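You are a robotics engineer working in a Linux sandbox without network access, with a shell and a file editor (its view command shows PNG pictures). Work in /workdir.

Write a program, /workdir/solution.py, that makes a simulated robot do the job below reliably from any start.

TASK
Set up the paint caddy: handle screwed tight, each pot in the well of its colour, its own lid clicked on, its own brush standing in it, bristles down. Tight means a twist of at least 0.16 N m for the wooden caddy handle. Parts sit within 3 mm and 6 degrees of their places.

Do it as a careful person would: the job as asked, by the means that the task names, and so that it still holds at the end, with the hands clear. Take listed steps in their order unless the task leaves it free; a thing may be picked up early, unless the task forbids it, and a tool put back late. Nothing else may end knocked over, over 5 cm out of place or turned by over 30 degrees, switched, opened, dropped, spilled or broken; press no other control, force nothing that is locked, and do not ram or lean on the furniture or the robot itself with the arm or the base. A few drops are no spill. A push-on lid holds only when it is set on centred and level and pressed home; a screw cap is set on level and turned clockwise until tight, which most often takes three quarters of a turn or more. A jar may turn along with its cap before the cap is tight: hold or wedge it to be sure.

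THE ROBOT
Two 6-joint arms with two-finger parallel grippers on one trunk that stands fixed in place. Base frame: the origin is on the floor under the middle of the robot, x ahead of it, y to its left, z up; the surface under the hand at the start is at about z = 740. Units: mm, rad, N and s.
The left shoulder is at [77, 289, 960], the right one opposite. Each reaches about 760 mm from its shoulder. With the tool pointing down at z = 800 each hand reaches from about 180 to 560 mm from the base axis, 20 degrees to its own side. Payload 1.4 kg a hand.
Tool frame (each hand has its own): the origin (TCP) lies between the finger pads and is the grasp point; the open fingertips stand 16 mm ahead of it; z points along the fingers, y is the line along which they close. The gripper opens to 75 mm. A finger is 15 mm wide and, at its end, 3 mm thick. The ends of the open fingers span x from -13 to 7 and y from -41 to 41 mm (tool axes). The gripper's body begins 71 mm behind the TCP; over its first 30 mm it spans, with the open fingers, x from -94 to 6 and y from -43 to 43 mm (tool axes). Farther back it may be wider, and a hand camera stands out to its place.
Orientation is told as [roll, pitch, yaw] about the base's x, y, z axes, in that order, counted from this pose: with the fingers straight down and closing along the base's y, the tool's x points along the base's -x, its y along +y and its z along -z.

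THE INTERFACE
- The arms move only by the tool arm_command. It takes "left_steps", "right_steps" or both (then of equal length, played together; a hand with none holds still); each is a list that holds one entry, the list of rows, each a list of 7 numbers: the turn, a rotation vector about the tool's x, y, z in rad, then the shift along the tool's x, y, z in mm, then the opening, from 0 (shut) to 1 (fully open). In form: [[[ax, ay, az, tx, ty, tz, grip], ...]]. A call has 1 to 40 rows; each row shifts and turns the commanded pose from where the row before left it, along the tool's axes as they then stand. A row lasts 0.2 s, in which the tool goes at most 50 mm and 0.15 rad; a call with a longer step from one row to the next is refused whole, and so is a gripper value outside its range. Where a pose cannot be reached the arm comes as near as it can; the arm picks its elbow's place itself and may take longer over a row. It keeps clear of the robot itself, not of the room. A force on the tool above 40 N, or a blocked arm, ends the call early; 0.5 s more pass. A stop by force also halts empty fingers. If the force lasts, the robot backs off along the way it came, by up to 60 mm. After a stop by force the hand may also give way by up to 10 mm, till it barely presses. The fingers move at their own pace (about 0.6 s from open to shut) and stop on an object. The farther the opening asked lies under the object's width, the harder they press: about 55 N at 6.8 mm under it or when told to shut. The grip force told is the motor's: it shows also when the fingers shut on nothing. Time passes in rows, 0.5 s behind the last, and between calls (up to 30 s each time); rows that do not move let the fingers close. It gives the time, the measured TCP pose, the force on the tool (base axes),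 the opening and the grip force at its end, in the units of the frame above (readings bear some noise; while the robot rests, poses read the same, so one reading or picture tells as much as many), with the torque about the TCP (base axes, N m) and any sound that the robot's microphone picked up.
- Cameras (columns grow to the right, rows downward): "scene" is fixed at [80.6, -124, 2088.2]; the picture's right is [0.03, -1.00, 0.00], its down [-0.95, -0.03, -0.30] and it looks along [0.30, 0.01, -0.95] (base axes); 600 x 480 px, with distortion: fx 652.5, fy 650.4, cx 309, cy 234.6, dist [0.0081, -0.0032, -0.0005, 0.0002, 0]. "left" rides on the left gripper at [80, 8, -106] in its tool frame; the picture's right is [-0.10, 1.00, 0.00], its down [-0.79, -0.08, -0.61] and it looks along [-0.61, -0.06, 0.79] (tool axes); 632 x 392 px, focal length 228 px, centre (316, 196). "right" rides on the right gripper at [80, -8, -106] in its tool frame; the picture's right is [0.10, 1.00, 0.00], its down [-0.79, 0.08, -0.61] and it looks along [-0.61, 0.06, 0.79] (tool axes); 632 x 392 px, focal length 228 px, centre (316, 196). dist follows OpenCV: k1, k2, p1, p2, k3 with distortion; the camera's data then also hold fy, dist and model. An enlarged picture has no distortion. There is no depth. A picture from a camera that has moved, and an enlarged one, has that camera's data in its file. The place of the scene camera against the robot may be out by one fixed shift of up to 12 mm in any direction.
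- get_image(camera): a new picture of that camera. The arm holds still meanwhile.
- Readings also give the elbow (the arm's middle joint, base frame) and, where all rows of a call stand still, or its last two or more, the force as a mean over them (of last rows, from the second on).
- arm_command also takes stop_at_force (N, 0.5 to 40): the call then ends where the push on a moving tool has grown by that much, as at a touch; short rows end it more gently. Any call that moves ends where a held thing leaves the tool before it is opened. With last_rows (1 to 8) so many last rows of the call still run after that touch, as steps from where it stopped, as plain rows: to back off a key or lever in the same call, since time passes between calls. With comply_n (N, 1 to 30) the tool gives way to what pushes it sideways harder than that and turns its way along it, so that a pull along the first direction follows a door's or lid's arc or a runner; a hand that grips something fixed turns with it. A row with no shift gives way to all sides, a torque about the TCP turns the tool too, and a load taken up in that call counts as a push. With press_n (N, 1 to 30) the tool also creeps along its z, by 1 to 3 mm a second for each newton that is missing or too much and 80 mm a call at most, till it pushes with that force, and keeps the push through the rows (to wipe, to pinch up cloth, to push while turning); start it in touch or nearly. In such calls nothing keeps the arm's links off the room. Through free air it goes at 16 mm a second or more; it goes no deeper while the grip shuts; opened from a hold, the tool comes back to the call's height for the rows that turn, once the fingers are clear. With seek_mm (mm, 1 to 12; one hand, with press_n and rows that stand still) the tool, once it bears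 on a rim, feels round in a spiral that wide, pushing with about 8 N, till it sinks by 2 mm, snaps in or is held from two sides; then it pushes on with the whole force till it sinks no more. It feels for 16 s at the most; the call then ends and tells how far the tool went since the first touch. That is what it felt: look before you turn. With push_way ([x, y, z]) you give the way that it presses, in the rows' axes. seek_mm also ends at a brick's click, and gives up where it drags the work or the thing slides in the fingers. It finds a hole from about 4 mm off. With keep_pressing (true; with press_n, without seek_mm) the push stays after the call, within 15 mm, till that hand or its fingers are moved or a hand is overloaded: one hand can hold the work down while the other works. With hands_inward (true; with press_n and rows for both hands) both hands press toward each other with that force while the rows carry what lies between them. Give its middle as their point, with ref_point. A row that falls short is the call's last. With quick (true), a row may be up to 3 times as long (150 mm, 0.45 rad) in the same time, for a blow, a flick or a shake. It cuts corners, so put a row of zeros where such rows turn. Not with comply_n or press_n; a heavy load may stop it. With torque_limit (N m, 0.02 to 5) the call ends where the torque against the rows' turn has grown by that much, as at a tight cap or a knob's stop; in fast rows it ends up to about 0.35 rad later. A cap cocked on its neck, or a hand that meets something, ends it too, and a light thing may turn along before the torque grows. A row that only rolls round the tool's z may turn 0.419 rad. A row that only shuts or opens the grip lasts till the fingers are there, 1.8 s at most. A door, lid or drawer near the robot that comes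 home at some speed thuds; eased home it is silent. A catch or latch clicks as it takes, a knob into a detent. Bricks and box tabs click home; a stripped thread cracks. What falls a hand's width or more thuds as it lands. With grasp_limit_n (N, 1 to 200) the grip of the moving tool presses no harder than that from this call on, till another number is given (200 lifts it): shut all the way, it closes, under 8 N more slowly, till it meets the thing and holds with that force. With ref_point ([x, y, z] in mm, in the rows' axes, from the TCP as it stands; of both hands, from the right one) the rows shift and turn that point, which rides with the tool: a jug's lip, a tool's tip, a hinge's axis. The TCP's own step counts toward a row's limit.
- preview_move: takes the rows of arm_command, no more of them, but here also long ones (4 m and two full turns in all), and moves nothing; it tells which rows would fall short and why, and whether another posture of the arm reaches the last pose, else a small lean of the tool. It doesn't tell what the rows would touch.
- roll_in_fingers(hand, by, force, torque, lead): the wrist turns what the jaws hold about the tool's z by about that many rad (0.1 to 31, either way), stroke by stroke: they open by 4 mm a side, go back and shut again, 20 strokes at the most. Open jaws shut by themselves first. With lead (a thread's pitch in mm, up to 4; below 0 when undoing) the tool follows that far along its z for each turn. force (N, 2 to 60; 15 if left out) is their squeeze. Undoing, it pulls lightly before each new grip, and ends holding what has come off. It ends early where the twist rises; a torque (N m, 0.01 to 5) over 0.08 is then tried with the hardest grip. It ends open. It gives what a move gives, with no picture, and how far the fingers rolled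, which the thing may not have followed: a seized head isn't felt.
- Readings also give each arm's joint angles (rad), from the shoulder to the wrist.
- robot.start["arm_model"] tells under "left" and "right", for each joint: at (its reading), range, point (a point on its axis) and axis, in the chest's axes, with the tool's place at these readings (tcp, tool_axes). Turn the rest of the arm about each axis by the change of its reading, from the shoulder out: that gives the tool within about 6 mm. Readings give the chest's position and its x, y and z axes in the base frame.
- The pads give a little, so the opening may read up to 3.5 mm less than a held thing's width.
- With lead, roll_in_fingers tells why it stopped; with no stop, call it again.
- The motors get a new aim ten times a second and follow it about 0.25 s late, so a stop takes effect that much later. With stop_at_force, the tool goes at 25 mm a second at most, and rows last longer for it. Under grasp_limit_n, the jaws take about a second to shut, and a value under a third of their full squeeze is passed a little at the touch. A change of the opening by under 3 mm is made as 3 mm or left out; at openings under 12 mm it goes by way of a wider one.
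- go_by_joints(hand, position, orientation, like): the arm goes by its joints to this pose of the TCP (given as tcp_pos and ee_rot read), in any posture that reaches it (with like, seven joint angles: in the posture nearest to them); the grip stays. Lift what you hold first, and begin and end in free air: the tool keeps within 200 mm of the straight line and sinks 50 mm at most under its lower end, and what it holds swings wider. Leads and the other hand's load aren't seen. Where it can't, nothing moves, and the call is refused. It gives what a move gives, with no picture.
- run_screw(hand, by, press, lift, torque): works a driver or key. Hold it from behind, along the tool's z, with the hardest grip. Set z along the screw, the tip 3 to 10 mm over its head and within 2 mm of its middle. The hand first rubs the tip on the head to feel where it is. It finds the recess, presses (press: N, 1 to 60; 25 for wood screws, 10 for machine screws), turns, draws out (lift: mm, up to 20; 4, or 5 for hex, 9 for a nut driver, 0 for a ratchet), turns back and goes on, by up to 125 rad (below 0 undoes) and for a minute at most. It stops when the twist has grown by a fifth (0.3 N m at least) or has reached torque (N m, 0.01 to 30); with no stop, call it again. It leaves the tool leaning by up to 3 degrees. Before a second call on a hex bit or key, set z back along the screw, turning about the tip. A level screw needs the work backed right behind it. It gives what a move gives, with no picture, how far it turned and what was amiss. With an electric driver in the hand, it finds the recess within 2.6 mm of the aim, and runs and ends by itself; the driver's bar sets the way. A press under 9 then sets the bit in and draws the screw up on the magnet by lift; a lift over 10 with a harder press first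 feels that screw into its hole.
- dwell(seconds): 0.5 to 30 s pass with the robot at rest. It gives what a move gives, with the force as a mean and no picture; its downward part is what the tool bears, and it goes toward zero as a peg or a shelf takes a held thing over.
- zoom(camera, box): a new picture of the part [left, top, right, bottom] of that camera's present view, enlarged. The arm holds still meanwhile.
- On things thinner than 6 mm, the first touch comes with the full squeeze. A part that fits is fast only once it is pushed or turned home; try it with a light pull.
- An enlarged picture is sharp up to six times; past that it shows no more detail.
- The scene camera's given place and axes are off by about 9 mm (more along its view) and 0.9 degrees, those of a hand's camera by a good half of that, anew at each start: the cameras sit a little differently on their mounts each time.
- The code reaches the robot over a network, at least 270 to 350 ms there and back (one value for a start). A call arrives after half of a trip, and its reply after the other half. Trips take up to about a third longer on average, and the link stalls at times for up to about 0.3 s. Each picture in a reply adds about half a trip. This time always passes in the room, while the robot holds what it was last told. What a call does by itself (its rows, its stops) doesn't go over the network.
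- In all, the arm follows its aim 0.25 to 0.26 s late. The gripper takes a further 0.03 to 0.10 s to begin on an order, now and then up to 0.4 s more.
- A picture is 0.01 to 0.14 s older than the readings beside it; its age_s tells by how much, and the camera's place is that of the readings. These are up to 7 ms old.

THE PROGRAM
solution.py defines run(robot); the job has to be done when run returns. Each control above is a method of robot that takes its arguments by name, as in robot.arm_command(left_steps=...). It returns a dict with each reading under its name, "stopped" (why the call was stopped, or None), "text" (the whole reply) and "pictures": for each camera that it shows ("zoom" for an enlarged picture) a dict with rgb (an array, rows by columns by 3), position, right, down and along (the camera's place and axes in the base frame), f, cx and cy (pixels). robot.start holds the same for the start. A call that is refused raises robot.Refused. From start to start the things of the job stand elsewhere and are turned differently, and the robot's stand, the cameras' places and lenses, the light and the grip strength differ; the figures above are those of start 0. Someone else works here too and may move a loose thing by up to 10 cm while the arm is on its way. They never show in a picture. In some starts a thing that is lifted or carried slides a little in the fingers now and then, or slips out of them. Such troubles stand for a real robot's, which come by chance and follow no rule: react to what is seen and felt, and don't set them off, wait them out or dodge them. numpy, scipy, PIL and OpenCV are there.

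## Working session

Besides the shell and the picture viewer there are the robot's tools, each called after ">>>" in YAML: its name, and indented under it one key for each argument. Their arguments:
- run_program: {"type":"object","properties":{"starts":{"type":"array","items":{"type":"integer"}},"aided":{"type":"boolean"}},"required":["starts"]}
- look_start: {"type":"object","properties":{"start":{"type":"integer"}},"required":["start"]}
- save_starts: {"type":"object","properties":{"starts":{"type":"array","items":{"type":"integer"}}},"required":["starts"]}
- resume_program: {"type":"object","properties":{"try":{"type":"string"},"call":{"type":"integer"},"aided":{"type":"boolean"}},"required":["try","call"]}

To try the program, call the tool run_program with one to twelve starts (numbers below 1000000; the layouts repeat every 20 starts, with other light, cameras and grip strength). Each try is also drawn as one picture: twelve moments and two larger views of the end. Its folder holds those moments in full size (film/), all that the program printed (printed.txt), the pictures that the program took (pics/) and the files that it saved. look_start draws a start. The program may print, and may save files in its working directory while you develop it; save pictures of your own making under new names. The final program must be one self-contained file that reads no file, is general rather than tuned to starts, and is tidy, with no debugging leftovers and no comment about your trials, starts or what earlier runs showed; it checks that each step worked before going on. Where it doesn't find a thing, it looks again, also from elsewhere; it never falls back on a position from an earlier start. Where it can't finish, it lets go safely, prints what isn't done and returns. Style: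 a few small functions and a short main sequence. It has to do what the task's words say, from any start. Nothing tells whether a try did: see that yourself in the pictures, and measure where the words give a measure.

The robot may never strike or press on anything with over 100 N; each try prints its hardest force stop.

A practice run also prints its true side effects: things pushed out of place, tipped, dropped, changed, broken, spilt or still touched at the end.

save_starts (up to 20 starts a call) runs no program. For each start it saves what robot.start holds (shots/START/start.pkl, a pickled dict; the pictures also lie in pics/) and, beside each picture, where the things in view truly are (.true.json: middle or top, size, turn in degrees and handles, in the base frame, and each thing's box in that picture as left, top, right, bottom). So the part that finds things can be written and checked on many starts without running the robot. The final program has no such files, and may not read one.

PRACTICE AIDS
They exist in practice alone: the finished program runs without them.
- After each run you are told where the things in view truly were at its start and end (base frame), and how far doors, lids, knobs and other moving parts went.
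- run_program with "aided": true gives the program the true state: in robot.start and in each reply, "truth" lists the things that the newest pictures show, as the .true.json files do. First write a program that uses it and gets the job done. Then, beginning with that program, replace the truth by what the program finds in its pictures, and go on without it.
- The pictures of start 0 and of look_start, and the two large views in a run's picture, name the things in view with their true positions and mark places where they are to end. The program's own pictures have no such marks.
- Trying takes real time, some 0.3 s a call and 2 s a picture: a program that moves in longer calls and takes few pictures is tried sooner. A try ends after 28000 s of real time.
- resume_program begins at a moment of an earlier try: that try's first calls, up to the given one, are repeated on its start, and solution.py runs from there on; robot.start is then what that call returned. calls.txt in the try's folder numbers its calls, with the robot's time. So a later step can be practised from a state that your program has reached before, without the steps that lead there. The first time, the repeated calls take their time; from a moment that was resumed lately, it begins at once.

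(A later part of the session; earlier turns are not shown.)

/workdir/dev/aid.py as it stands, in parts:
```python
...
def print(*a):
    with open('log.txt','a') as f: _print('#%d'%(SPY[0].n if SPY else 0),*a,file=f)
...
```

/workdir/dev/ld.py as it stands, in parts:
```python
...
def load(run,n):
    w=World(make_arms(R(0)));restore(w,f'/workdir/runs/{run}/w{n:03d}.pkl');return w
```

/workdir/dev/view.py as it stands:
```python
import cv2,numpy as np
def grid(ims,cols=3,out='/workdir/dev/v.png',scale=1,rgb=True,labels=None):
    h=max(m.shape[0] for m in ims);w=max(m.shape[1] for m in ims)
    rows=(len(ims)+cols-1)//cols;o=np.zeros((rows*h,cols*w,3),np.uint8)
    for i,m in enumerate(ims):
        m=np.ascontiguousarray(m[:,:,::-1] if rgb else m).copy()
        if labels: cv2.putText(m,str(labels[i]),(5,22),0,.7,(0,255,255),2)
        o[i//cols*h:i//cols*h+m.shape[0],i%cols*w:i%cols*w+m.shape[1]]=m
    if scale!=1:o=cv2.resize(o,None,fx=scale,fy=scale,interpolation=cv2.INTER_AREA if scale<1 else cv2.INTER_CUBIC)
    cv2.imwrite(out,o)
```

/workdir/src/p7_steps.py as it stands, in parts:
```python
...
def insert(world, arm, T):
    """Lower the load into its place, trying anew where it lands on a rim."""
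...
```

```bash
cd /workdir; grep -n -E "handle|Setback|=====" runs/043_start130/log.txt | head -70; ls runs/043_start130 | head -100
```

```text
26:#98   found brown handle [ 616.8 -238.2  758. ] 0.04 ([609.0, -238.0, 757.0], -35.0, 88) 561 0.92 
28:#98 ===== brown handle right tilt 28.0 stop [370.  20. 740.] BOLD
29:#100 see brown handle 0 0.0 [0. 0. 0.] [ 616.8 -238.2  758. ] ([741.0, -295.0, 757.0], 10.0, 88)
30:#100 Setback: the brown handle is not where it was
52:#147   found brown handle [ 750.9 -296.1  758. ] 0.04 ([741.0, -295.0, 757.0], 10.0, 88) 769 0.91 
53:#147 ===== brown handle right tilt 42.0 stop [331.5  58.5 758. ] 
54:#149 see brown handle 110 0.92 [-2.  -0.1 -0.6] [ 751.5 -296.5  755.5] ([741.0, -295.0, 757.0], 10.0, 88)
55:#151 see brown handle 117 0.89 [-0.9  0.9  1.1] [ 752.1 -295.3  755. ] ([741.0, -295.0, 757.0], 10.0, 88)
59:#156 Setback: the fingers missed the brown handle
82:#205 locate brown handle [(0.21, 320, 0.38), (0.21, 249, 0.29), (0.18, 225, 0.27), (0.18, 265, 0.32), (0.13, 112, 0.12)]
84:#205 locate brown handle [(0.21, 320, 0.38), (0.21, 249, 0.29), (0.18, 225, 0.27), (0.18, 265, 0.32), (0.13, 112, 0.12)]
85:#205 locate brown handle [(0.21, 320, 0.38), (0.21, 249, 0.29), (0.18, 225, 0.27), (0.18, 265, 0.32), (0.13, 112, 0.12)]
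86:#205 perched brown handle 1565 [ 749.5 -278.7  780.7] [(270, 0.45), (301, 0.49)]
87:#205 perched brown handle 1091 [471.2  16.6 797. ] [(270, 0.45), (301, 0.49), (327, 0.45), (263, 0.38)]
88:#205 perched brown handle 922 [456.9 207.5 792.4] [(270, 0.45), (301, 0.49), (327, 0.45), (263, 0.38), (286, 0.4), (292, 0.38)]
89:#205 perched brown handle 271 [609.  620.8 881. ] [(327, 0.45), (263, 0.38), (286, 0.4), (292, 0.38), (54, 0.11), (54, 0.1)]
90:#205 locate brown handle [(0.21, 320, 0.38), (0.21, 249, 0.29), (0.18, 225, 0.27), (0.18, 265, 0.32), (0.13, 112, 0.12)]
91:#205 perched brown handle 1565 [ 749.5 -278.7  780.7] [(270, 0.45), (301, 0.49)]
92:#205 perched brown handle 1091 [471.2  16.6 797. ] [(270, 0.45), (301, 0.49), (327, 0.45), (263, 0.38)]
93:#205 perched brown handle 922 [456.9 207.5 792.4] [(270, 0.45), (301, 0.49), (327, 0.45), (263, 0.38), (286, 0.4), (292, 0.38)]
94:#205 perched brown handle 271 [609.  620.8 881. ] [(327, 0.45), (263, 0.38), (286, 0.4), (292, 0.38), (54, 0.11), (54, 0.1)]
95:#205 Setback: the brown handle is not to be seen
118:#249 locate brown handle [(0.22, 251, 0.29), (0.22, 203, 0.23), (0.17, 304, 0.36), (0.17, 212, 0.25), (0.16, 239, 0.28), (0.16, 247, 0.3), (0.13, 31, 0.11), (0.12, 120, 0.13)]
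120:#249 locate brown handle [(0.22, 251, 0.29), (0.22, 203, 0.23), (0.17, 304, 0.36), (0.17, 212, 0.25), (0.16, 239, 0.28), (0.16, 247, 0.3), (0.13, 31, 0.11), (0.12, 120, 0.13)]
121:#249 locate brown handle [(0.22, 251, 0.29), (0.22, 203, 0.23), (0.17, 304, 0.36), (0.17, 212, 0.25), (0.16, 239, 0.28), (0.16, 247, 0.3), (0.13, 31, 0.11), (0.12, 120, 0.13)]
122:#249 perched brown handle 1551 [ 750.8 -282.   781.1] [(291, 0.47), (311, 0.47)]
123:#249 perched brown handle 1021 [453.  205.3 799.3] [(291, 0.47), (311, 0.47), (307, 0.4), (279, 0.37)]
124:#249 perched brown handle 509 [474.5 -12.8 796.5] [(291, 0.47), (311, 0.47), (307, 0.4), (279, 0.37), (149, 0.32), (210, 0.43)]
125:#249 perched brown handle 454 [472.   55.  794.8] [(307, 0.4), (279, 0.37), (149, 0.32), (210, 0.43), (132, 0.24), (138, 0.33)]
126:#249 locate brown handle [(0.22, 251, 0.29), (0.22, 203, 0.23), (0.17, 304, 0.36), (0.17, 212, 0.25), (0.16, 239, 0.28), (0.16, 247, 0.3), (0.13, 31, 0.11), (0.12, 120, 0.13)]
127:#249 perched brown handle 1551 [ 750.8 -282.   781.1] [(291, 0.47), (311, 0.47)]
128:#249 perched brown handle 1021 [453.  205.3 799.3] [(291, 0.47), (311, 0.47), (307, 0.4), (279, 0.37)]
129:#249 perched brown handle 509 [474.5 -12.8 796.5] [(291, 0.47), (311, 0.47), (307, 0.4), (279, 0.37), (149, 0.32), (210, 0.43)]
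130:#249 perched brown handle 454 [472.   55.  794.8] [(307, 0.4), (279, 0.37), (149, 0.32), (210, 0.43), (132, 0.24), (138, 0.33)]
131:#249 Setback: the brown handle is not to be seen
153:#293 locate brown handle [(0.26, 303, 0.36), (0.26, 213, 0.25), (0.19, 328, 0.38), (0.19, 236, 0.28), (0.18, 206, 0.25), (0.18, 257, 0.3), (0.13, 115, 0.13)]
154:#293 locate brown handle [(0.26, 303, 0.36), (0.26, 213, 0.25), (0.19, 328, 0.38), (0.19, 236, 0.28), (0.18, 206, 0.25), (0.18, 257, 0.3), (0.13, 115, 0.13)]
155:#293 locate brown handle [(0.26, 303, 0.36), (0.26, 213, 0.25), (0.19, 328, 0.38), (0.19, 236, 0.28), (0.18, 206, 0.25), (0.18, 257, 0.3), (0.13, 115, 0.13)]
156:#293 perched brown handle 1533 [ 750.8 -285.1  780.1] [(275, 0.43), (252, 0.39)]
157:#293 perched brown handle 478 [446.1 234.2 801.4] [(275, 0.43), (252, 0.39), (157, 0.36), (215, 0.44)]
158:#293 perched brown handle 468 [459.9 178.2 794.6] [(275, 0.43), (252, 0.39), (157, 0.36), (215, 0.44), (138, 0.35), (117, 0.35)]
159:#293 perched brown handle 400 [464.9  32.6 804.3] [(157, 0.36), (215, 0.44), (138, 0.35), (117, 0.35), (239, 0.45), (180, 0.4)]
160:#293 locate brown handle [(0.26, 303, 0.36), (0.26, 213, 0.25), (0.19, 328, 0.38), (0.19, 236, 0.28), (0.18, 206, 0.25), (0.18, 257, 0.3), (0.13, 115, 0.13)]
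161:#293 perched brown handle 1533 [ 750.8 -285.1  780.1] [(275, 0.43), (252, 0.39)]
162:#293 perched brown handle 478 [446.1 234.2 801.4] [(275, 0.43), (252, 0.39), (157, 0.36), (215, 0.44)]
163:#293 perched brown handle 468 [459.9 178.2 794.6] [(275, 0.43), (252, 0.39), (157, 0.36), (215, 0.44), (138, 0.35), (117, 0.35)]
164:#293 perched brown handle 400 [464.9  32.6 804.3] [(157, 0.36), (215, 0.44), (138, 0.35), (117, 0.35), (239, 0.45), (180, 0.4)]
165:#293 Setback: the brown handle is not to be seen
187:#337 locate brown handle [(0.22, 250, 0.29), (0.22, 184, 0.21), (0.16, 234, 0.28), (0.16, 251, 0.29), (0.16, 269, 0.32), (0.16, 190, 0.23), (0.16, 62, 0.07), (0.12, 26, 0.1)]
188:#337 locate brown handle [(0.22, 250, 0.29), (0.22, 184, 0.21), (0.16, 234, 0.28), (0.16, 251, 0.29), (0.16, 269, 0.32), (0.16, 190, 0.23), (0.16, 62, 0.07), (0.12, 26, 0.1)]
189:#337 locate brown handle [(0.22, 250, 0.29), (0.22, 184, 0.21), (0.16, 234, 0.28), (0.16, 251, 0.29), (0.16, 269, 0.32), (0.16, 190, 0.23), (0.16, 62, 0.07), (0.12, 26, 0.1)]
190:#337 perched brown handle 1575 [ 746.1 -286.   784.2] [(239, 0.39), (261, 0.42)]
191:#337 perched brown handle 835 [475.9  14.2 793. ] [(239, 0.39), (261, 0.42), (288, 0.45), (249, 0.37)]
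192:#337 perched brown handle 397 [464.9 178.6 789.6] [(239, 0.39), (261, 0.42), (288, 0.45), (249, 0.37), (125, 0.35), (121, 0.33)]
193:#337 perched brown handle 233 [460.8 246.7 782.8] [(288, 0.45), (249, 0.37), (125, 0.35), (121, 0.33), (186, 0.23), (87, 0.29)]
194:#337 locate brown handle [(0.22, 250, 0.29), (0.22, 184, 0.21), (0.16, 234, 0.28), (0.16, 251, 0.29), (0.16, 269, 0.32), (0.16, 190, 0.23), (0.16, 62, 0.07), (0.12, 26, 0.1)]
195:#337 perched brown handle 1575 [ 746.1 -286.   784.2] [(239, 0.39), (261, 0.42)]
196:#337 perched brown handle 835 [475.9  14.2 793. ] [(239, 0.39), (261, 0.42), (288, 0.45), (249, 0.37)]
197:#337 perched brown handle 397 [464.9 178.6 789.6] [(239, 0.39), (261, 0.42), (288, 0.45), (249, 0.37), (125, 0.35), (121, 0.33)]
198:#337 perched brown handle 233 [460.8 246.7 782.8] [(288, 0.45), (249, 0.37), (125, 0.35), (121, 0.33), (186, 0.23), (87, 0.29)]
199:#337 Setback: the brown handle is not to be seen
222:#381 locate brown handle [(0.25, 271, 0.33), (0.25, 214, 0.25), (0.2, 300, 0.35), (0.2, 226, 0.26), (0.17, 235, 0.28), (0.17, 258, 0.3), (0.15, 18, 0.05), (0.14, 38, 0.08)]
224:#381 locate brown handle [(0.25, 271, 0.33), (0.25, 214, 0.25), (0.2, 300, 0.35), (0.2, 226, 0.26), (0.17, 235, 0.28), (0.17, 258, 0.3), (0.15, 18, 0.05), (0.14, 38, 0.08)]
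225:#381 locate brown handle [(0.25, 271, 0.33), (0.25, 214, 0.25), (0.2, 300, 0.35), (0.2, 226, 0.26), (0.17, 235, 0.28), (0.17, 258, 0.3), (0.15, 18, 0.05), (0.14, 38, 0.08)]
226:#381 perched brown handle 1478 [ 751.  -284.   780.2] [(208, 0.34), (214, 0.34)]
227:#381 perched brown handle 1112 [449.  201.4 807.4] [(208, 0.34), (214, 0.34), (191, 0.3), (160, 0.23)]
228:#381 perched brown handle 899 [474.7  17.7 792.9] [(208, 0.34), (214, 0.34), (191, 0.3), (160, 0.23), (281, 0.34), (365, 0.47)]
229:#381 perched brown handle 121 [415.  112.2 781.7] [(191, 0.3), (160, 0.23), (281, 0.34), (365, 0.47), (138, 0.3), (111, 0.18)]
230:#381 locate brown handle [(0.25, 271, 0.33), (0.25, 214, 0.25), (0.2, 300, 0.35), (0.2, 226, 0.26), (0.17, 235, 0.28), (0.17, 258, 0.3), (0.15, 18, 0.05), (0.14, 38, 0.08)]
231:#381 perched brown handle 1478 [ 751.  -284.   780.2] [(208, 0.34), (214, 0.34)]
calls.txt
d004_find.jpg
d006_cal.jpg
d008_cal.jpg
d010_cal.jpg
d012_cal.jpg
d014_cal.jpg
d016_cal.jpg
d018_cal.jpg
d020_cal.jpg
d022_cal.jpg
d024_cal.jpg
d026_cal.jpg
d029_cal.jpg
d031_cal.jpg
d033_cal.jpg
d035_cal.jpg
d037_cal.jpg
d039_cal.jpg
d041_cal.jpg
d043_cal.jpg
d045_cal.jpg
d047_cal.jpg
d049_cal.jpg
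d100_see_brown_handle.jpg
d149_see_brown_handle.jpg
d151_see_brown_handle.jpg
film
film.png
log.txt
pics
printed.txt
replies.txt
solution.py
views098.pkl
views147.pkl
views205.pkl
views249.pkl
views293.pkl
views337.pkl
views381.pkl
views425.pkl
views469.pkl
views513.pkl
w098.pkl
w100.pkl
w147.pkl
w156.pkl
w205.pkl
w249.pkl
w293.pkl
w337.pkl
w381.pkl
w425.pkl
w469.pkl
w513.pkl
```

```bash
cd /workdir; grep -n -E "handle|Setback" runs/043_start136/log.txt | head -50; cat dev/show.py
```

```text
26:#98   found brown handle [ 641.5 -218.5  758. ] 0.03 ([643.0, -219.0, 757.0], -54.0, 88) 572 0.89 
38:#117 ===== brown handle right tilt 14.0 stop [330. 280. 740.] 
39:#123 see brown handle 0 0.0 [0. 0. 0.] [ 641.5 -218.5  758. ] ([703.0, -313.0, 757.0], -30.0, 88)
40:#123 Setback: the brown handle is not where it was
62:#171   found brown handle [ 700.9 -312.5  758. ] 0.02 ([703.0, -313.0, 757.0], -30.0, 88) 725 0.88 
63:#171 ===== brown handle right tilt 36.0 stop [291.5 318.5 758. ] 
64:#173 see brown handle 138 1.0 [-3.3  1.2 -1.9] [ 700.2 -314.3  755.6] ([703.0, -313.0, 757.0], -30.0, 88)
65:#175 see brown handle 133 0.93 [-0.6  0.8 -0.5] [ 700.6 -315.   755.2] ([703.0, -313.0, 757.0], -30.0, 88)
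69:#180 Setback: the fingers missed the brown handle
92:#228   found brown handle [ 743.  -338.5  758. ] 0.02 ([746.0, -338.0, 757.0], 143.0, 88) 711 0.85 
107:#228 ===== brown handle right tilt 34.0 stop [368.5 241.5 758. ] 
108:#230 see brown handle 107 0.86 [-2.4  1.7 -0.2] [ 743.8 -339.2  756.4] ([746.0, -338.0, 757.0], 143.0, 88)
109:#232 see brown handle 116 0.93 [-0.   1.6  0.3] [ 744.6 -339.5  757.8] ([746.0, -338.0, 757.0], 143.0, 88)
113:#238 held brown handle 82 0.99 [-2.2  1.3 -1.3] [-0.3 -0.5] [ 745.6 -341.8  800. ] 87.1 ([747.0, -340.0, 800.0], 144.0, 88)
114:#240 held brown handle 81 0.99 [-2.2  1.1 -1.4] [-0.5 -0.6] [330.1 277.6 791.9] 90.9 ([332.0, 276.0, 792.0], -134.0, 92)
116:#247 see brown handle 122 0.97 [-3.3  8.6 -1.3] [339.3 284.9 756.9] ([339.0, 284.0, 757.0], -137.0, 88)
117:#247 ===== brown handle left tilt 27.0 stop [330. 280. 740.] 
118:#251 see brown handle 142 0.91 [-0.6 -1.7 -0.8] [338.9 283.5 756.9] ([339.0, 284.0, 757.0], -137.0, 88)
119:#253 see brown handle 139 0.9 [0.  0.3 0.3] [338.9 283.8 756.9] ([339.0, 284.0, 757.0], -137.0, 88)
122:#258 held brown handle 78 0.85 [-0.2 -0.8  1.7] [-0.5  0.1] [335.6 285.8 799.1] 87.1 ([337.0, 286.0, 799.0], -137.0, 87)
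123:#261 held brown handle 81 0.88 [-0.2 -0.8  1.7] [-0.5  0.1] [331.  279.7 840.3] 0.4 ([333.0, 279.0, 839.0], -4.0, 0)
125:#268 see brown handle 111 0.98 [ 0.1 -0.3  2. ] [329.8 280.3 796.5] ([331.0, 280.0, 795.0], -5.0, 0)
126:#268 ===== brown handle left tilt 15.0 stop None 
127:#271 see brown handle 143 0.89 [ 0.9 -0.6 -1. ] [330.4 279.7 793.5] ([331.0, 280.0, 795.0], -5.0, 0)
128:#273 see brown handle 139 0.85 [-0.1 -0.3 -0. ] [330.3 279.5 793.5] ([331.0, 280.0, 795.0], -5.0, 0)
131:#278 held brown handle 134 0.98 [0.4 0.2 0.3] [0.7 0. ] [329.6 278.9 836.6] 0.4 ([330.0, 278.0, 838.0], -5.0, 0)
132:#281 held brown handle 134 0.98 [0.4 0.2 0.3] [0.7 0. ] [499.3  93.5 860.1] 0.2 ([500.0, 93.0, 862.0], 31.0, 0)
135:#284 held brown handle 133 0.94 [0.4 0.1 0.2] [0.6 0.1] [499.6  95.2 847. ] 0.3 ([500.0, 94.0, 847.0], 30.0, 1)
140:#289 held brown handle 134 0.96 [0.5 0.1 0.2] [ 0.6 -0. ] [499.7  94.8 844.5] 0.3 ([500.0, 93.0, 846.0], 30.0, 1)
191:#503 CHECK brown handle 136 0.85 [ 0.1  0.9 -1.1] [ 0.4 -0.1] ([502.0, 93.0, 827.0], 30.0, 0)
440:#863   seated brown handle 715 0.92 [ 0.1  0.3 -0.8] ([502.0, 93.0, 827.0], 30.0, 0)
import sys,glob;sys.path.insert(0,'/workdir/dev')
from view import *
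import argparse
a=argparse.ArgumentParser();a.add_argument('run');a.add_argument('ids',nargs='*');a.add_argument('-c',type=int,default=2);a.add_argument('-s',type=float,default=.8);a=a.parse_args()
d=glob.glob('/workdir/runs/'+a.run+'*')[0]
fs=[f for i in a.ids for f in sorted(glob.glob(d+('/d%03d_*'%int(i) if i.isdigit() else '/'+i)))] if a.ids else sorted(glob.glob(d+'/d*.jpg'))
grid([cv2.imread(f) for f in fs],a.c,rgb=False,scale=a.s)
```

```bash
cd /workdir; sed -n 24,60p runs/043_start130/log.txt; echo; sed -n 62,70p runs/043_start136/log.txt; sed -n 107,113p runs/043_start136/log.txt; awk '/^#149 /,/^#158 /' runs/043_start130/replies.txt | grep -v -E "^left|chest|elbow" | cut -c1-200 | head -120; python3 dev/show.py 043_start130 149 151 'film/*0*1*' -c 2 -s 0.7
```

```text
#98   round blue lid 0.78
#98   found blue lid [605.3 298.  751. ] 1.0 ([597.0, 297.0, 751.0], -67.0, 0) 377 0.94 
#98   found brown handle [ 616.8 -238.2  758. ] 0.04 ([609.0, -238.0, 757.0], -35.0, 88) 561 0.92 
#98   found brush block [ 502.6 -240.   788. ] 1.0 ([495.0, -240.0, 764.0], -98.0, 0) 402 0.91 
#98 ===== brown handle right tilt 28.0 stop [370.  20. 740.] BOLD
#100 see brown handle 0 0.0 [0. 0. 0.] [ 616.8 -238.2  758. ] ([741.0, -295.0, 757.0], 10.0, 88)
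#100 Setback: the brown handle is not where it was
#147   found brush block [ 502.8 -239.3  788. ] 1.0 ([495.0, -240.0, 764.0], -98.0, 0) 472 0.83 
#147   found red brush [ 505.6 -216.9  822.2] 1.0 ([498.0, -217.0, 822.0], -98.0, 0) 535 0.97 
#147   found yellow brush [ 499.4 -262.9  822.2] 1.0 ([491.0, -263.0, 822.0], -98.0, 0) 580 0.98 
#147   found green brush [ 493.  -308.6  822.2] 1.0 ([485.0, -308.0, 822.0], -98.0, 0) 565 0.98 
#147   found blue brush [ 511.5 -171.4  822.2] 1.0 ([504.0, -172.0, 822.0], -98.0, 0) 584 0.99 
#147   round red pot 1.12
#147   found red pot [501.5 467.7 771. ] 1.0 ([494.0, 467.0, 771.0], -97.0, 0) 527 1.0 
#147   round yellow pot 0.67
#147   found yellow pot [687.4 420.9 771. ] 1.0 ([681.0, 420.0, 771.0], 130.0, 0) 513 0.96 
#147   round green pot 1.85
#147   found green pot [356.  216.1 771. ] 1.0 ([349.0, 215.0, 771.0], -180.0, 0) 491 0.97 
#147   round blue pot 1.41
#147   found blue pot [594.3  85.2 771. ] 1.0 ([587.0, 85.0, 771.0], -84.0, 0) 539 0.98 
#147   round red lid 1.4
#147   found red lid [603.8 -31.3 751. ] 1.0 ([596.0, -32.0, 751.0], 135.0, 0) 335 0.87 
#147   round yellow lid 0.41
#147   found yellow lid [336.8 330.3 751. ] 1.0 ([330.0, 329.0, 751.0], 63.0, 0) 351 0.99 
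#147   round green lid 0.99
#147   found green lid [337.9 107.3 751. ] 1.0 ([331.0, 107.0, 751.0], -112.0, 0) 383 0.98 
#147   round blue lid 0.88
#147   found blue lid [603.9 297.8 751. ] 1.0 ([597.0, 297.0, 751.0], -67.0, 0) 395 0.99 
#147   found brown handle [ 750.9 -296.1  758. ] 0.04 ([741.0, -295.0, 757.0], 10.0, 88) 769 0.91 
#147 ===== brown handle right tilt 42.0 stop [331.5  58.5 758. ] 
#149 see brown handle 110 0.92 [-2.  -0.1 -0.6] [ 751.5 -296.5  755.5] ([741.0, -295.0, 757.0], 10.0, 88)
#151 see brown handle 117 0.89 [-0.9  0.9  1.1] [ 752.1 -295.3  755. ] ([741.0, -295.0, 757.0], 10.0, 88)
#153 at [-3.8 -0.2 -1.4] [-5.7  0.3  4.9]
#154 at [0.7 0.3 1.2] [-2.9 -0.1  0.7]
#155 width 0.0
#156 Setback: the fingers missed the brown handle
#205 locate brush block [(0.54, 411, 0.76), (0.43, 264, 0.47), (0.42, 309, 0.54), (0.35, 236, 0.4), (0.34, 243, 0.47)]

#171   found brown handle [ 700.9 -312.5  758. ] 0.02 ([703.0, -313.0, 757.0], -30.0, 88) 725 0.88 
#171 ===== brown handle right tilt 36.0 stop [291.5 318.5 758. ] 
#173 see brown handle 138 1.0 [-3.3  1.2 -1.9] [ 700.2 -314.3  755.6] ([703.0, -313.0, 757.0], -30.0, 88)
#175 see brown handle 133 0.93 [-0.6  0.8 -0.5] [ 700.6 -315.   755.2] ([703.0, -313.0, 757.0], -30.0, 88)
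#177 at [ 3.5 -2.6  5.1] [-0.9 -0.4  2. ]
#178 at [ 2.6 -0.9  2.9] [ 0.4 -0.4  2.4]
#179 width 0.0
#180 Setback: the fingers missed the brown handle
#228   found brush block [ 496.2 -221.8  788. ] 1.0 ([497.0, -222.0, 764.0], -83.0, 0) 459 0.81 
#228 ===== brown handle right tilt 34.0 stop [368.5 241.5 758. ] 
#230 see brown handle 107 0.86 [-2.4  1.7 -0.2] [ 743.8 -339.2  756.4] ([746.0, -338.0, 757.0], 143.0, 88)
#232 see brown handle 116 0.93 [-0.   1.6  0.3] [ 744.6 -339.5  757.8] ([746.0, -338.0, 757.0], 143.0, 88)
#234 at [-0.8 -0.6 -2.9] [0.2 0.4 0.4]
#235 at [ 0.5 -0.8  0.6] [ 3.2 -0.3 -1.3]
#236 width 18.7
#238 held brown handle 82 0.99 [-2.2  1.3 -1.3] [-0.3 -0.5] [ 745.6 -341.8  800. ] 87.1 ([747.0, -340.0, 800.0], 144.0, 88)
#149 zoom {'camera': 'right', 'box': [202.3375023905854, 54.93915711233453, 518.0583199764595, 250.76409624980002]}
2.00 times; it has an f, cx and cy of its own
#150 arm_command {'right_steps': 5}
clock: 397.5
right_tcp_pos: [742.5, -307.4, 789.1]
right_ee_rot: [-0.686, 0.07, 1.664]
right_contact_force: [-3.5, -0.3, 0.7]
right_mean force: [-3.4, -0.17, 0.57]
right_ft_torque: [0.0, 0.03, 0.03]
right_width: 29.7
right_gripper_force: 0.0
right_joint angles: [0.063, 1.363, 0.0, 0.618, 0.473, 1.606, -1.639]
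right joints allow a turn about the tool's z of: [0.175, -0.349]
#151 zoom {'camera': 'right', 'box': [197.45979731042726, 65.0552825203026, 513.0776018653531, 260.81632811831105]}
2.00 times; it has an f, cx and cy of its own
#152 arm_command {'right_steps': 6}
clock: 400.1
right_tcp_pos: [742.9, -304.9, 764.7]
right_ee_rot: [-0.681, 0.058, 1.672]
right_contact_force: [-3.7, 0.0, 1.8]
right_mean force: [-3.4, -0.06, 0.81]
right_ft_torque: [-0.03, -0.02, 0.01]
right_width: 29.7
right_gripper_force: 0.1
right_joint angles: [0.061, 1.421, 0.0, 0.593, 0.445, 1.59, -1.637]
right joints allow a turn about the tool's z of: [0.175, -0.349]
#153 arm_command {'right_steps': 6}
clock: 402.2
right_tcp_pos: [740.0, -305.6, 754.7]
right_ee_rot: [-0.67, 0.056, 1.67]
right_contact_force: [-6.1, 0.9, 4.8]
right_mean force: [-5.69, 0.26, 4.87]
right_ft_torque: [0.01, 0.11, 0.05]
right_width: 29.7
right_gripper_force: 0.0
right_joint angles: [0.061, 1.428, 0.0, 0.613, 0.429, 1.59, -1.635]
right joints allow a turn about the tool's z of: [0.175, -0.349]
#154 arm_command {'right_steps': 4}
clock: 403.9
right_tcp_pos: [744.7, -305.1, 756.0]
right_ee_rot: [-0.693, 0.054, 1.668]
right_contact_force: [-3.3, -0.1, 1.0]
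right_mean force: [-2.88, -0.08, 0.73]
right_ft_torque: [-0.05, 0.02, -0.01]
right_width: 29.7
right_gripper_force: 0.0
right_joint angles: [0.061, 1.44, 0.0, 0.595, 0.412, 1.59, -1.634]
right joints allow a turn about the tool's z of: [0.175, -0.349]
#155 arm_command {'right_steps': 2, 'grasp_limit_n': 30}
clock: 406.1
right_tcp_pos: [746.3, -305.4, 755.7]
right_ee_rot: [-0.695, 0.056, 1.667]
right_contact_force: [-3.8, 0.3, 0.8]
right_mean force: [-3.18, -0.14, 0.75]
right_ft_torque: [-0.03, -0.01, -0.02]
right_width: 0.0
right_gripper_force: 43.2
right_joint angles: [0.061, 1.457, 0.0, 0.564, 0.426, 1.59, -1.634]
right joints allow a turn about the tool's z of: [0.175, -0.349]
#156 arm_command {'right_steps': 2}
clock: 407.6
right_tcp_pos: [745.9, -305.6, 755.6]
right_ee_rot: [-0.694, 0.054, 1.666]
right_contact_force: [-3.2, 0.1, 1.0]
right_mean force: [-3.2, -0.03, 0.91]
right_ft_torque: [-0.01, -0.02, 0.0]
right_width: 30.0
right_gripper_force: 0.0
right_joint angles: [0.061, 1.452, 0.0, 0.572, 0.421, 1.59, -1.634]
right joints allow a turn about the tool's z of: [0.175, -0.349]
#157 arm_command {'right_steps': 2}
clock: 409.1
right_tcp_pos: [749.6, -305.3, 759.8]
right_ee_rot: [-0.712, 0.054, 1.667]
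right_contact_force: [-2.3, 0.3, 0.9]
right_mean force: [-2.64, -0.06, 0.73]
right_ft_torque: [0.02, 0.01, 0.01]
right_width: 41.0
right_gripper_force: 0.0
right_joint angles: [0.061, 1.454, 0.0, 0.564, 0.41, 1.59, -1.634]
right joints allow a turn about the tool's z of: [0.175, -0.349]
#158 arm_command {'right_steps': 10}
```

View /workdir/runs/043_start130/film.png

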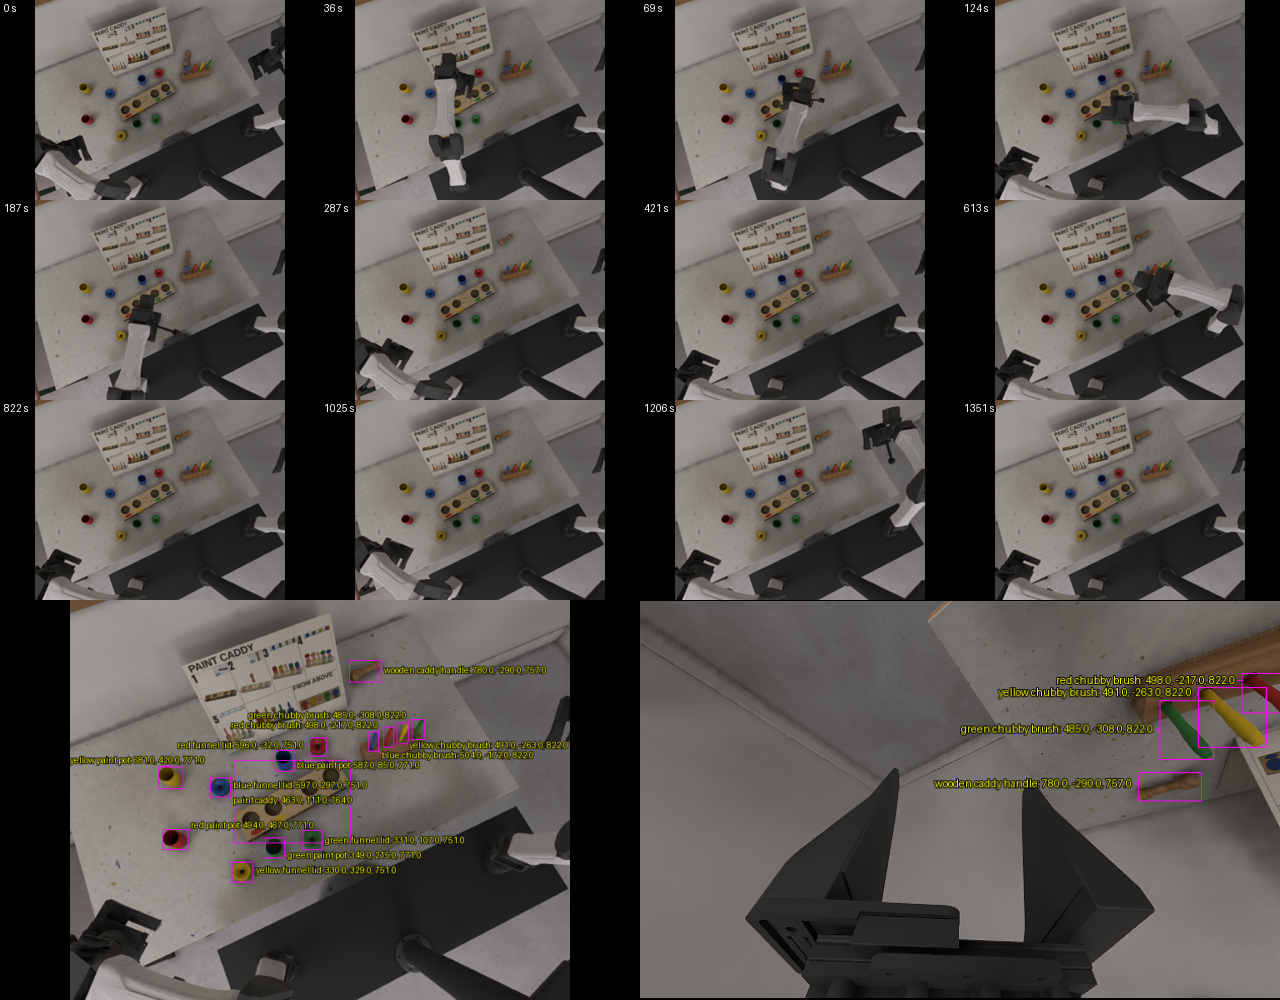

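```bash
cd /workdir; python3 - <<'E'
import pickle,numpy as np
np.set_printoptions(precision=2,suppress=True)
for r,ws in (('043_start130',(98,147,156)),('043_start136',(117,171,180,228))):
    for w in ws:
        try:
            d=pickle.load(open(f'runs/{r}/w{w:03d}.pkl','rb'));T=d['poses']['brown handle'];print(r,w,T[:3,3],T[:3,2])
        except Exception as e: print(r,w,e)
E
ls runs/043_start130/film runs/043_start136/film; python3 - <<'E'
import sys;sys.path.insert(0,'/workdir/dev')
from view import *
import glob
fs=sorted(glob.glob('/workdir/runs/043_start130/d1[045]*see*'))+sorted(glob.glob('/workdir/runs/043_start136/d1[27]*see*handle*'))
print(fs)
grid([cv2.imread(f) for f in fs],2,rgb=False,scale=.7)
E
```

```text
043_start130 98 [ 661.11 -269.87  755.81] [-0.81  0.58  0.04]
043_start130 147 [ 761.53 -349.5   755.97] [-0.2   0.98  0.04]
043_start130 156 [ 762.23 -348.77  753.01] [-0.19  0.98  0.04]
043_start136 117 [ 673.53 -262.52  756.13] [-0.59  0.81  0.03]
043_start136 171 [ 674.76 -360.37  756.72] [0.48 0.88 0.02]
043_start136 180 [ 675.46 -363.3   752.81] [0.46 0.89 0.04]
043_start136 228 [ 712.13 -383.36  756.82] [0.57 0.82 0.02]
runs/043_start130/film:
00_0s.png
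01_36s.png
02_69s.png
03_124s.png
04_187s.png
05_287s.png
06_421s.png
07_613s.png
08_822s.png
09_1025s.png
10_1206s.png
11_1351s.png

runs/043_start136/film:
00_0s.png
01_59s.png
02_96s.png
03_173s.png
04_298s.png
05_413s.png
06_656s.png
07_860s.png
08_1061s.png
09_1312s.png
10_1535s.png
11_1867s.png
['/workdir/runs/043_start130/d100_see_brown_handle.jpg', '/workdir/runs/043_start130/d149_see_brown_handle.jpg', '/workdir/runs/043_start130/d151_see_brown_handle.jpg', '/workdir/runs/043_start136/d123_see_brown_handle.jpg', '/workdir/runs/043_start136/d173_see_brown_handle.jpg', '/workdir/runs/043_start136/d175_see_brown_handle.jpg']
```

View /workdir/dev/v.png

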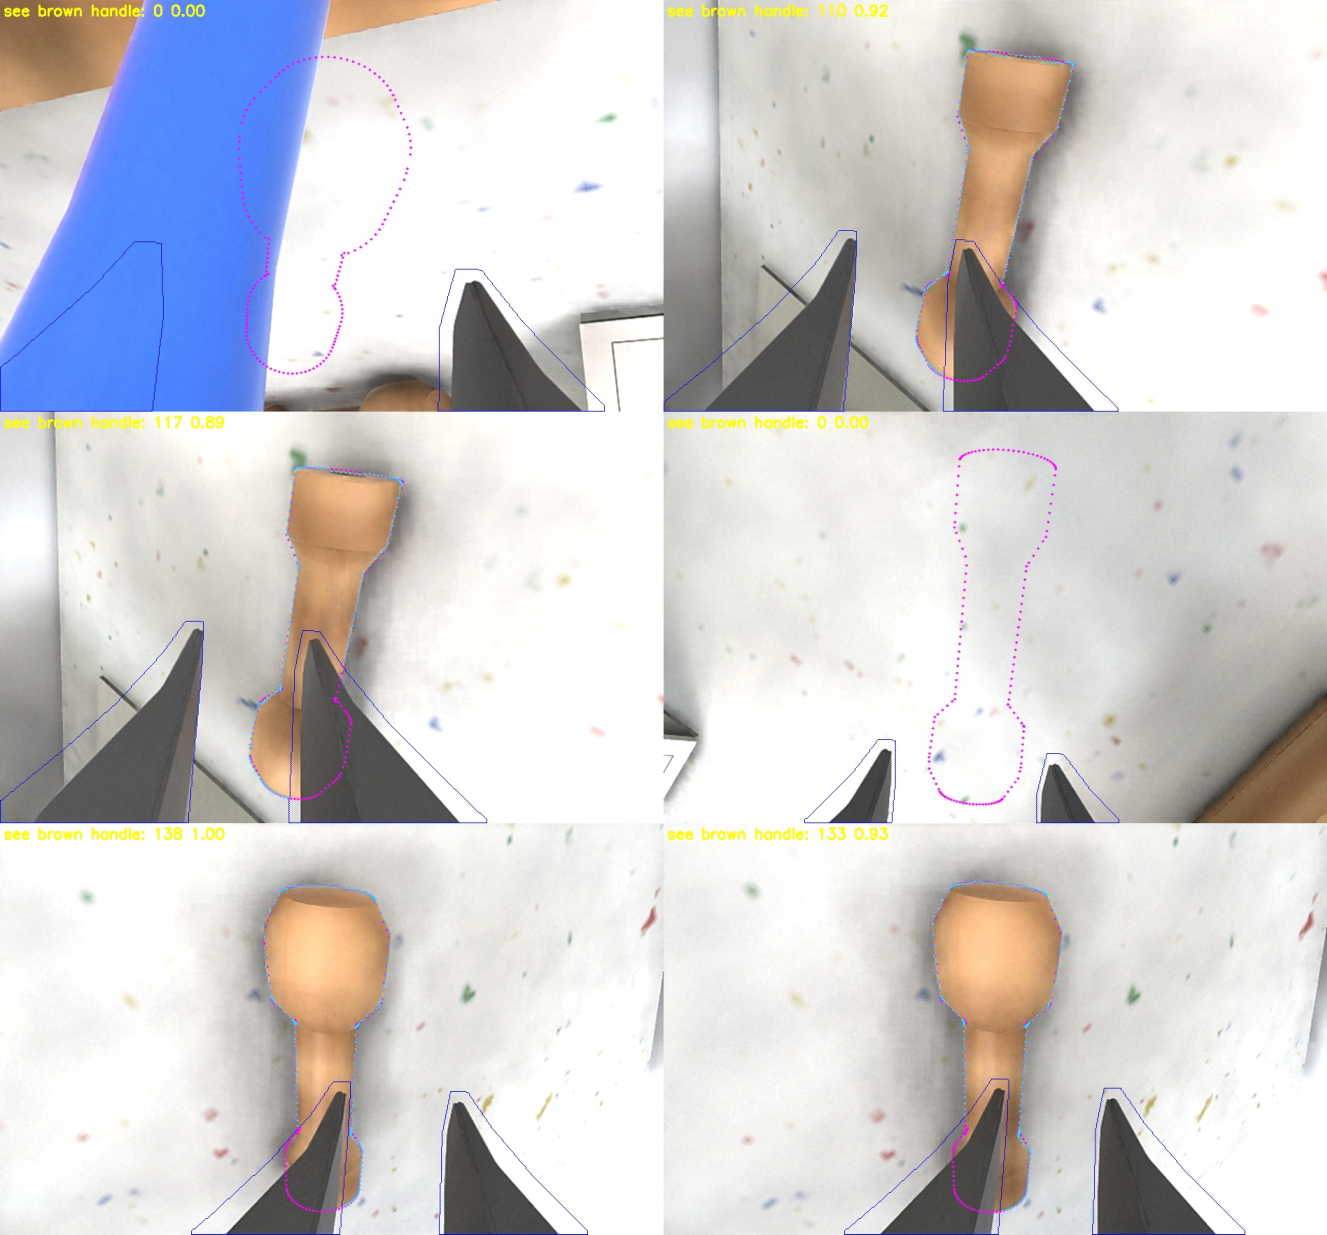

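```bash
cd /workdir; awk '/^#97 /,/^#101 /' runs/043_start130/replies.txt | grep -v -E "^left|chest|elbow|torque|allow" | cut -c1-160 | head -50; echo ------; awk '/^#117 /,/^#124 /' runs/043_start136/replies.txt | grep -v -E "^left|chest|elbow|torque|allow|joint|gripper" | cut -c1-160 | head -60; sed -n 27,40p runs/043_start136/log.txt; grep -h "not where it was" runs/0[34]*/log.txt -B1 | grep " see " | cut -c1-150
```

```text
#97 go_by_joints {'hand': 'right', 'position': [257.9000000000001, -134.29999999999995, 977.7999999999998], 'orientation': [-0.044999999999999485, 0.01199999999
clock: 233.3
right_tcp_pos: [257.5, -134.0, 977.8]
right_ee_rot: [-0.047, 0.014, -0.908]
right_contact_force: [-0.3, -0.1, 0.1]
right_width: 75.0
right_gripper_force: 0.1
right_joint angles: [0.525, -0.002, 0.0, 1.84, 1.353, 1.564, 1.433]
#98 arm_command {'right_steps': 19}
clock: 238.0
right_tcp_pos: [236.1, -489.0, 1036.8]
right_ee_rot: [0.003, -0.25, -0.709]
right_contact_force: [0.6, 0.3, -0.5]
right_mean force: [-0.1, 0.13, -1.14]
right_width: 75.0
right_gripper_force: 0.1
right_joint angles: [-0.822, -0.089, 0.0, 1.67, 1.314, 1.541, -0.108]
#99 arm_command {'right_steps': 26}
clock: 270.9
right_tcp_pos: [576.9, -211.6, 802.2]
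right_ee_rot: [-0.162, -0.44, -0.536]
right_contact_force: [1.1, 0.3, 0.6]
right_mean force: [0.12, 0.33, 0.55]
right_width: 58.9
right_gripper_force: 0.0
right_joint angles: [0.246, 1.107, 0.0, 0.848, 0.983, 1.995, 0.775]
#100 zoom {'camera': 'right', 'box': [216.2553128047674, 83.04398895695793, 433.68276483724435, 217.90274767499244]}
2.91 times; it has an f, cx and cy of its own
#101 arm_command {'right_steps': 2}
------
#117 zoom {'camera': 'left', 'box': [224.16363155016873, 72.07590213171162, 397.2100930667327, 179.40747771024593]}
3.65 times; it has an f, cx and cy of its own
clock: 297.6
right_tcp_pos: [243.3, -509.7, 1047.4]
right_ee_rot: [-0.019, -0.354, -0.661]
right_contact_force: [0.4, 0.1, -0.1]
right_width: 75.1
#119 arm_command {'left_steps': 22}
clock: 302.8
right_tcp_pos: [243.4, -509.7, 1047.8]
right_ee_rot: [-0.019, -0.356, -0.661]
right_contact_force: [0.4, 0.7, 0.3]
right_mean force: [0.36, -0.24, -0.01]
right_width: 75.1
clock: 303.9
right_tcp_pos: [243.7, -509.2, 1047.3]
right_ee_rot: [-0.021, -0.354, -0.66]
right_contact_force: [1.2, -0.5, 0.6]
right_width: 75.1
#121 arm_command {'right_steps': 40}
clock: 312.8
right_tcp_pos: [622.8, -183.8, 816.5]
right_ee_rot: [-0.133, 0.22, 2.201]
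right_contact_force: [-3.2, -1.8, -0.1]
right_width: 47.0
#122 arm_command {'right_steps': 1}
clock: 313.8
right_tcp_pos: [623.5, -183.6, 817.5]
right_ee_rot: [-0.135, 0.223, 2.204]
right_contact_force: [-3.4, -1.2, -0.5]
right_mean force: [-3.36, -1.33, -0.11]
right_width: 47.0
#123 zoom {'camera': 'right', 'box': [170.0565068420886, 0.002588447620226475, 497.2311091444032, 202.93170497871142]}
1.93 times; it has an f, cx and cy of its own
#124 arm_command {'right_steps': 2}
#98   found brush block [ 495.4 -221.9  788. ] 1.0 ([497.0, -222.0, 764.0], -83.0, 0) 420 0.91 
#98 ===== blue lid left tilt 38.0 stop [290. -20. 740.] 
#100 see blue lid 80 1.0 [ 1.   2.5 -0.9] [618.1  34.3 750.1] ([619.0, 31.0, 751.0], 55.0, 0)
#102 see blue lid 97 0.98 [-0.9 -2.1  0.4] [617.2  32.1 750.5] ([619.0, 31.0, 751.0], 55.0, 0)
#104 at [-2.1  0.9 -4.4] [-0.5  0.4  0.5]
#105 at [-1.5  0.9 -1.5] [ 2.9 -0.8 -0.8]
#106 width 54.2
#108 held blue lid 78 1.0 [-0.1 -0.3  0.7] [0.  0.2] [617.6  30.4 791.9] 0.3 ([620.0, 29.0, 792.0], 54.0, 0)
#110 held blue lid 78 1.0 [-0.  -0.3  0.7] [0.  0.2] [287.5 -21.  792.4] 0.3 ([290.0, -21.0, 792.0], 43.0, 0)
#113 set [-0.4  0.4 -0.9] [ 0.2 -0.9  0.1]
#117 see blue lid 98 0.98 [-0.4 -0.6  0.1] [289.2 -20.2 751.1] ([291.0, -21.0, 751.0], 43.0, 0)
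#117 ===== brown handle right tilt 14.0 stop [330. 280. 740.] 
#123 see brown handle 0 0.0 [0. 0. 0.] [ 641.5 -218.5  758. ] ([703.0, -313.0, 757.0], -30.0, 88)
#123 Setback: the brown handle is not where it was
#593 see yellow lid 14 0.18 [ 5.  -1.4 -1.7] [422.9 216.8 749.3] ([404.0, 225.0, 803.0], 174.0, 0)
#863 see yellow pot 58 0.52 [-0.9  0.7  0.4] [406.8 221.9 771.4] ([404.0, 225.0, 771.0], 73.0, 0)
#847 see red lid 15 0.19 [ 2.1  1.1 -0.7] [ 400.  -112.9  750.3] ([383.0, -125.0, 803.0], 33.0, 0)
#941 see red pot 60 0.54 [ 0.5 -0.1  1. ] [ 386.3 -117.4  772. ] ([383.0, -125.0, 771.0], 87.0, 0)
#991 see red pot 62 0.55 [ 0.6 -0.2  1. ] [ 386.5 -118.2  772. ] ([383.0, -125.0, 771.0], 87.0, 0)
#1041 see red pot 61 0.54 [-0.   0.7  1.1] [ 386.  -117.   772.1] ([383.0, -125.0, 771.0], 87.0, 0)
#268 see green pot 0 0.0 [0. 0. 0.] [299.4 154.5 764. ] ([193.0, 108.0, 764.0], -100.0, 90)
#103 see brown handle 12 0.08 [ 0.1 -3.2  9.9] [ 287.7 -113.   758.4] ([321.0, -48.0, 757.0], 58.0, 88)
#402 see red pot 0 0.0 [0. 0. 0.] [413.6 415.2 771. ] ([464.0, 347.0, 771.0], -171.0, 0)
#441 see yellow lid 0 0.0 [0. 0. 0.] [237.2 372.6 751. ] ([277.0, 320.0, 751.0], -66.0, 0)
#648 see green lid 43 0.55 [-1.9  1.8 -6.3] [332.8 101.4 766.2] ([336.0, 96.0, 767.0], -159.0, 97)
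#697 see green lid 40 0.51 [-1.2  3.3 -6.4] [332.1 103.3 766.6] ([336.0, 96.0, 767.0], -159.0, 97)
#786 see green lid 41 0.53 [-1.8  1.3 -5.4] [327.8 101.9 766.3] ([332.0, 97.0, 767.0], -159.0, 97)
#444 see green pot 0 0.0 [0. 0. 0.] [576.6 -26.3 771. ] ([568.0, -96.0, 771.0], -5.0, 0)
#647 see blue lid 0 0.0 [0. 0. 0.] [381.1  39.2 751. ] ([317.0, 105.0, 751.0], 7.0, 0)
#877 see blue lid 6 0.11 [0.  0.7 7.1] [ 308.4 -110.   767.3] ([299.0, -91.0, 751.0], 2.0, 180)
#102 see brown handle 8 0.06 [ 0.1  3.  -7.1] [ 316.1 -195.2  758.7] ([242.0, -186.0, 757.0], -85.0, 88)
#573 see green lid 0 0.0 [0. 0. 0.] [ 547.7 -170.3  751. ] ([532.0, -262.0, 751.0], -43.0, 0)
#331 see red pot 1 0.01 [-0.4  0.4 -0. ] [390.5 350.7 771. ] ([342.0, 361.0, 771.0], 157.0, 0)
#1246 see yellow lid 8 0.13 [ 2.3  1.7 -0.1] [494.7 202.5 819.7] ([609.0, 216.0, 751.0], 177.0, 180)
#125 see blue pot 32 0.5 [ 1.   3.7 -0.5] [503.9 -16.  771.5] ([496.0, -12.0, 803.0], -115.0, 0)
#175 see blue pot 30 0.47 [0.9 3.7 0.2] [503.3 -16.3 770.8] ([496.0, -12.0, 803.0], -115.0, 0)
#224 see blue pot 32 0.5 [0.4 4.1 0.2] [503.1 -16.6 770.8] ([496.0, -12.0, 803.0], -115.0, 0)
#274 see blue pot 24 0.38 [-3.2  2.1 -0.2] [499.4 -14.7 771.2] ([496.0, -12.0, 803.0], -115.0, 0)
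#323 see blue pot 26 0.41 [-2.6  4.4  1.3] [500.3 -16.8 769.7] ([496.0, -12.0, 803.0], -115.0, 0)
#373 see blue pot 31 0.48 [-2.7  4.4  1.6] [499.8 -16.1 769.4] ([496.0, -12.0, 803.0], -115.0, 0)
#422 see blue pot 32 0.5 [0.7 4.2 0.4] [503.3 -16.8 770.6] ([496.0, -12.0, 803.0], -115.0, 0)
#472 see blue pot 29 0.45 [-1.5  4.1  0.5] [502.1 -17.1 770.5] ([496.0, -12.0, 803.0], -115.0, 0)
#522 see blue pot 32 0.5 [ 0.6  4.3 -0.4] [503.1 -16.3 771.4] ([496.0, -12.0, 803.0], -115.0, 0)
#571 see blue pot 20 0.31 [-4.2  1.5  0. ] [498.8 -13.8 771. ] ([496.0, -12.0, 803.0], -115.0, 0)
#621 see blue pot 32 0.5 [ 0.2  4.3 -0.1] [503.2 -16.6 771.1] ([496.0, -12.0, 803.0], -115.0, 0)
#654 see green lid 0 0.0 [0. 0. 0.] [ 377.3 -304.1  751. ] ([447.0, -336.0, 751.0], -86.0, 0)
#100 see brown handle 0 0.0 [0. 0. 0.] [ 616.8 -238.2  758. ] ([741.0, -295.0, 757.0], 10.0, 88)
#466 see yellow lid 1 0.01 [ 0.4  1.9 -0. ] [239.2 372.9 751. ] ([266.0, 416.0, 751.0], -78.0, 0)
#461 see red lid 0 0.0 [0. 0. 0.] [ 361.7 -123.8  751. ] ([347.0, -200.0, 751.0], -105.0, 0)
#666 see blue lid 4 0.05 [-0.1  1.7 -1. ] [284.6  62.5 767.9] ([289.0, 86.0, 751.0], -179.0, 180)
#123 see brown handle 0 0.0 [0. 0. 0.] [ 641.5 -218.5  758. ] ([703.0, -313.0, 757.0], -30.0, 88)
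```

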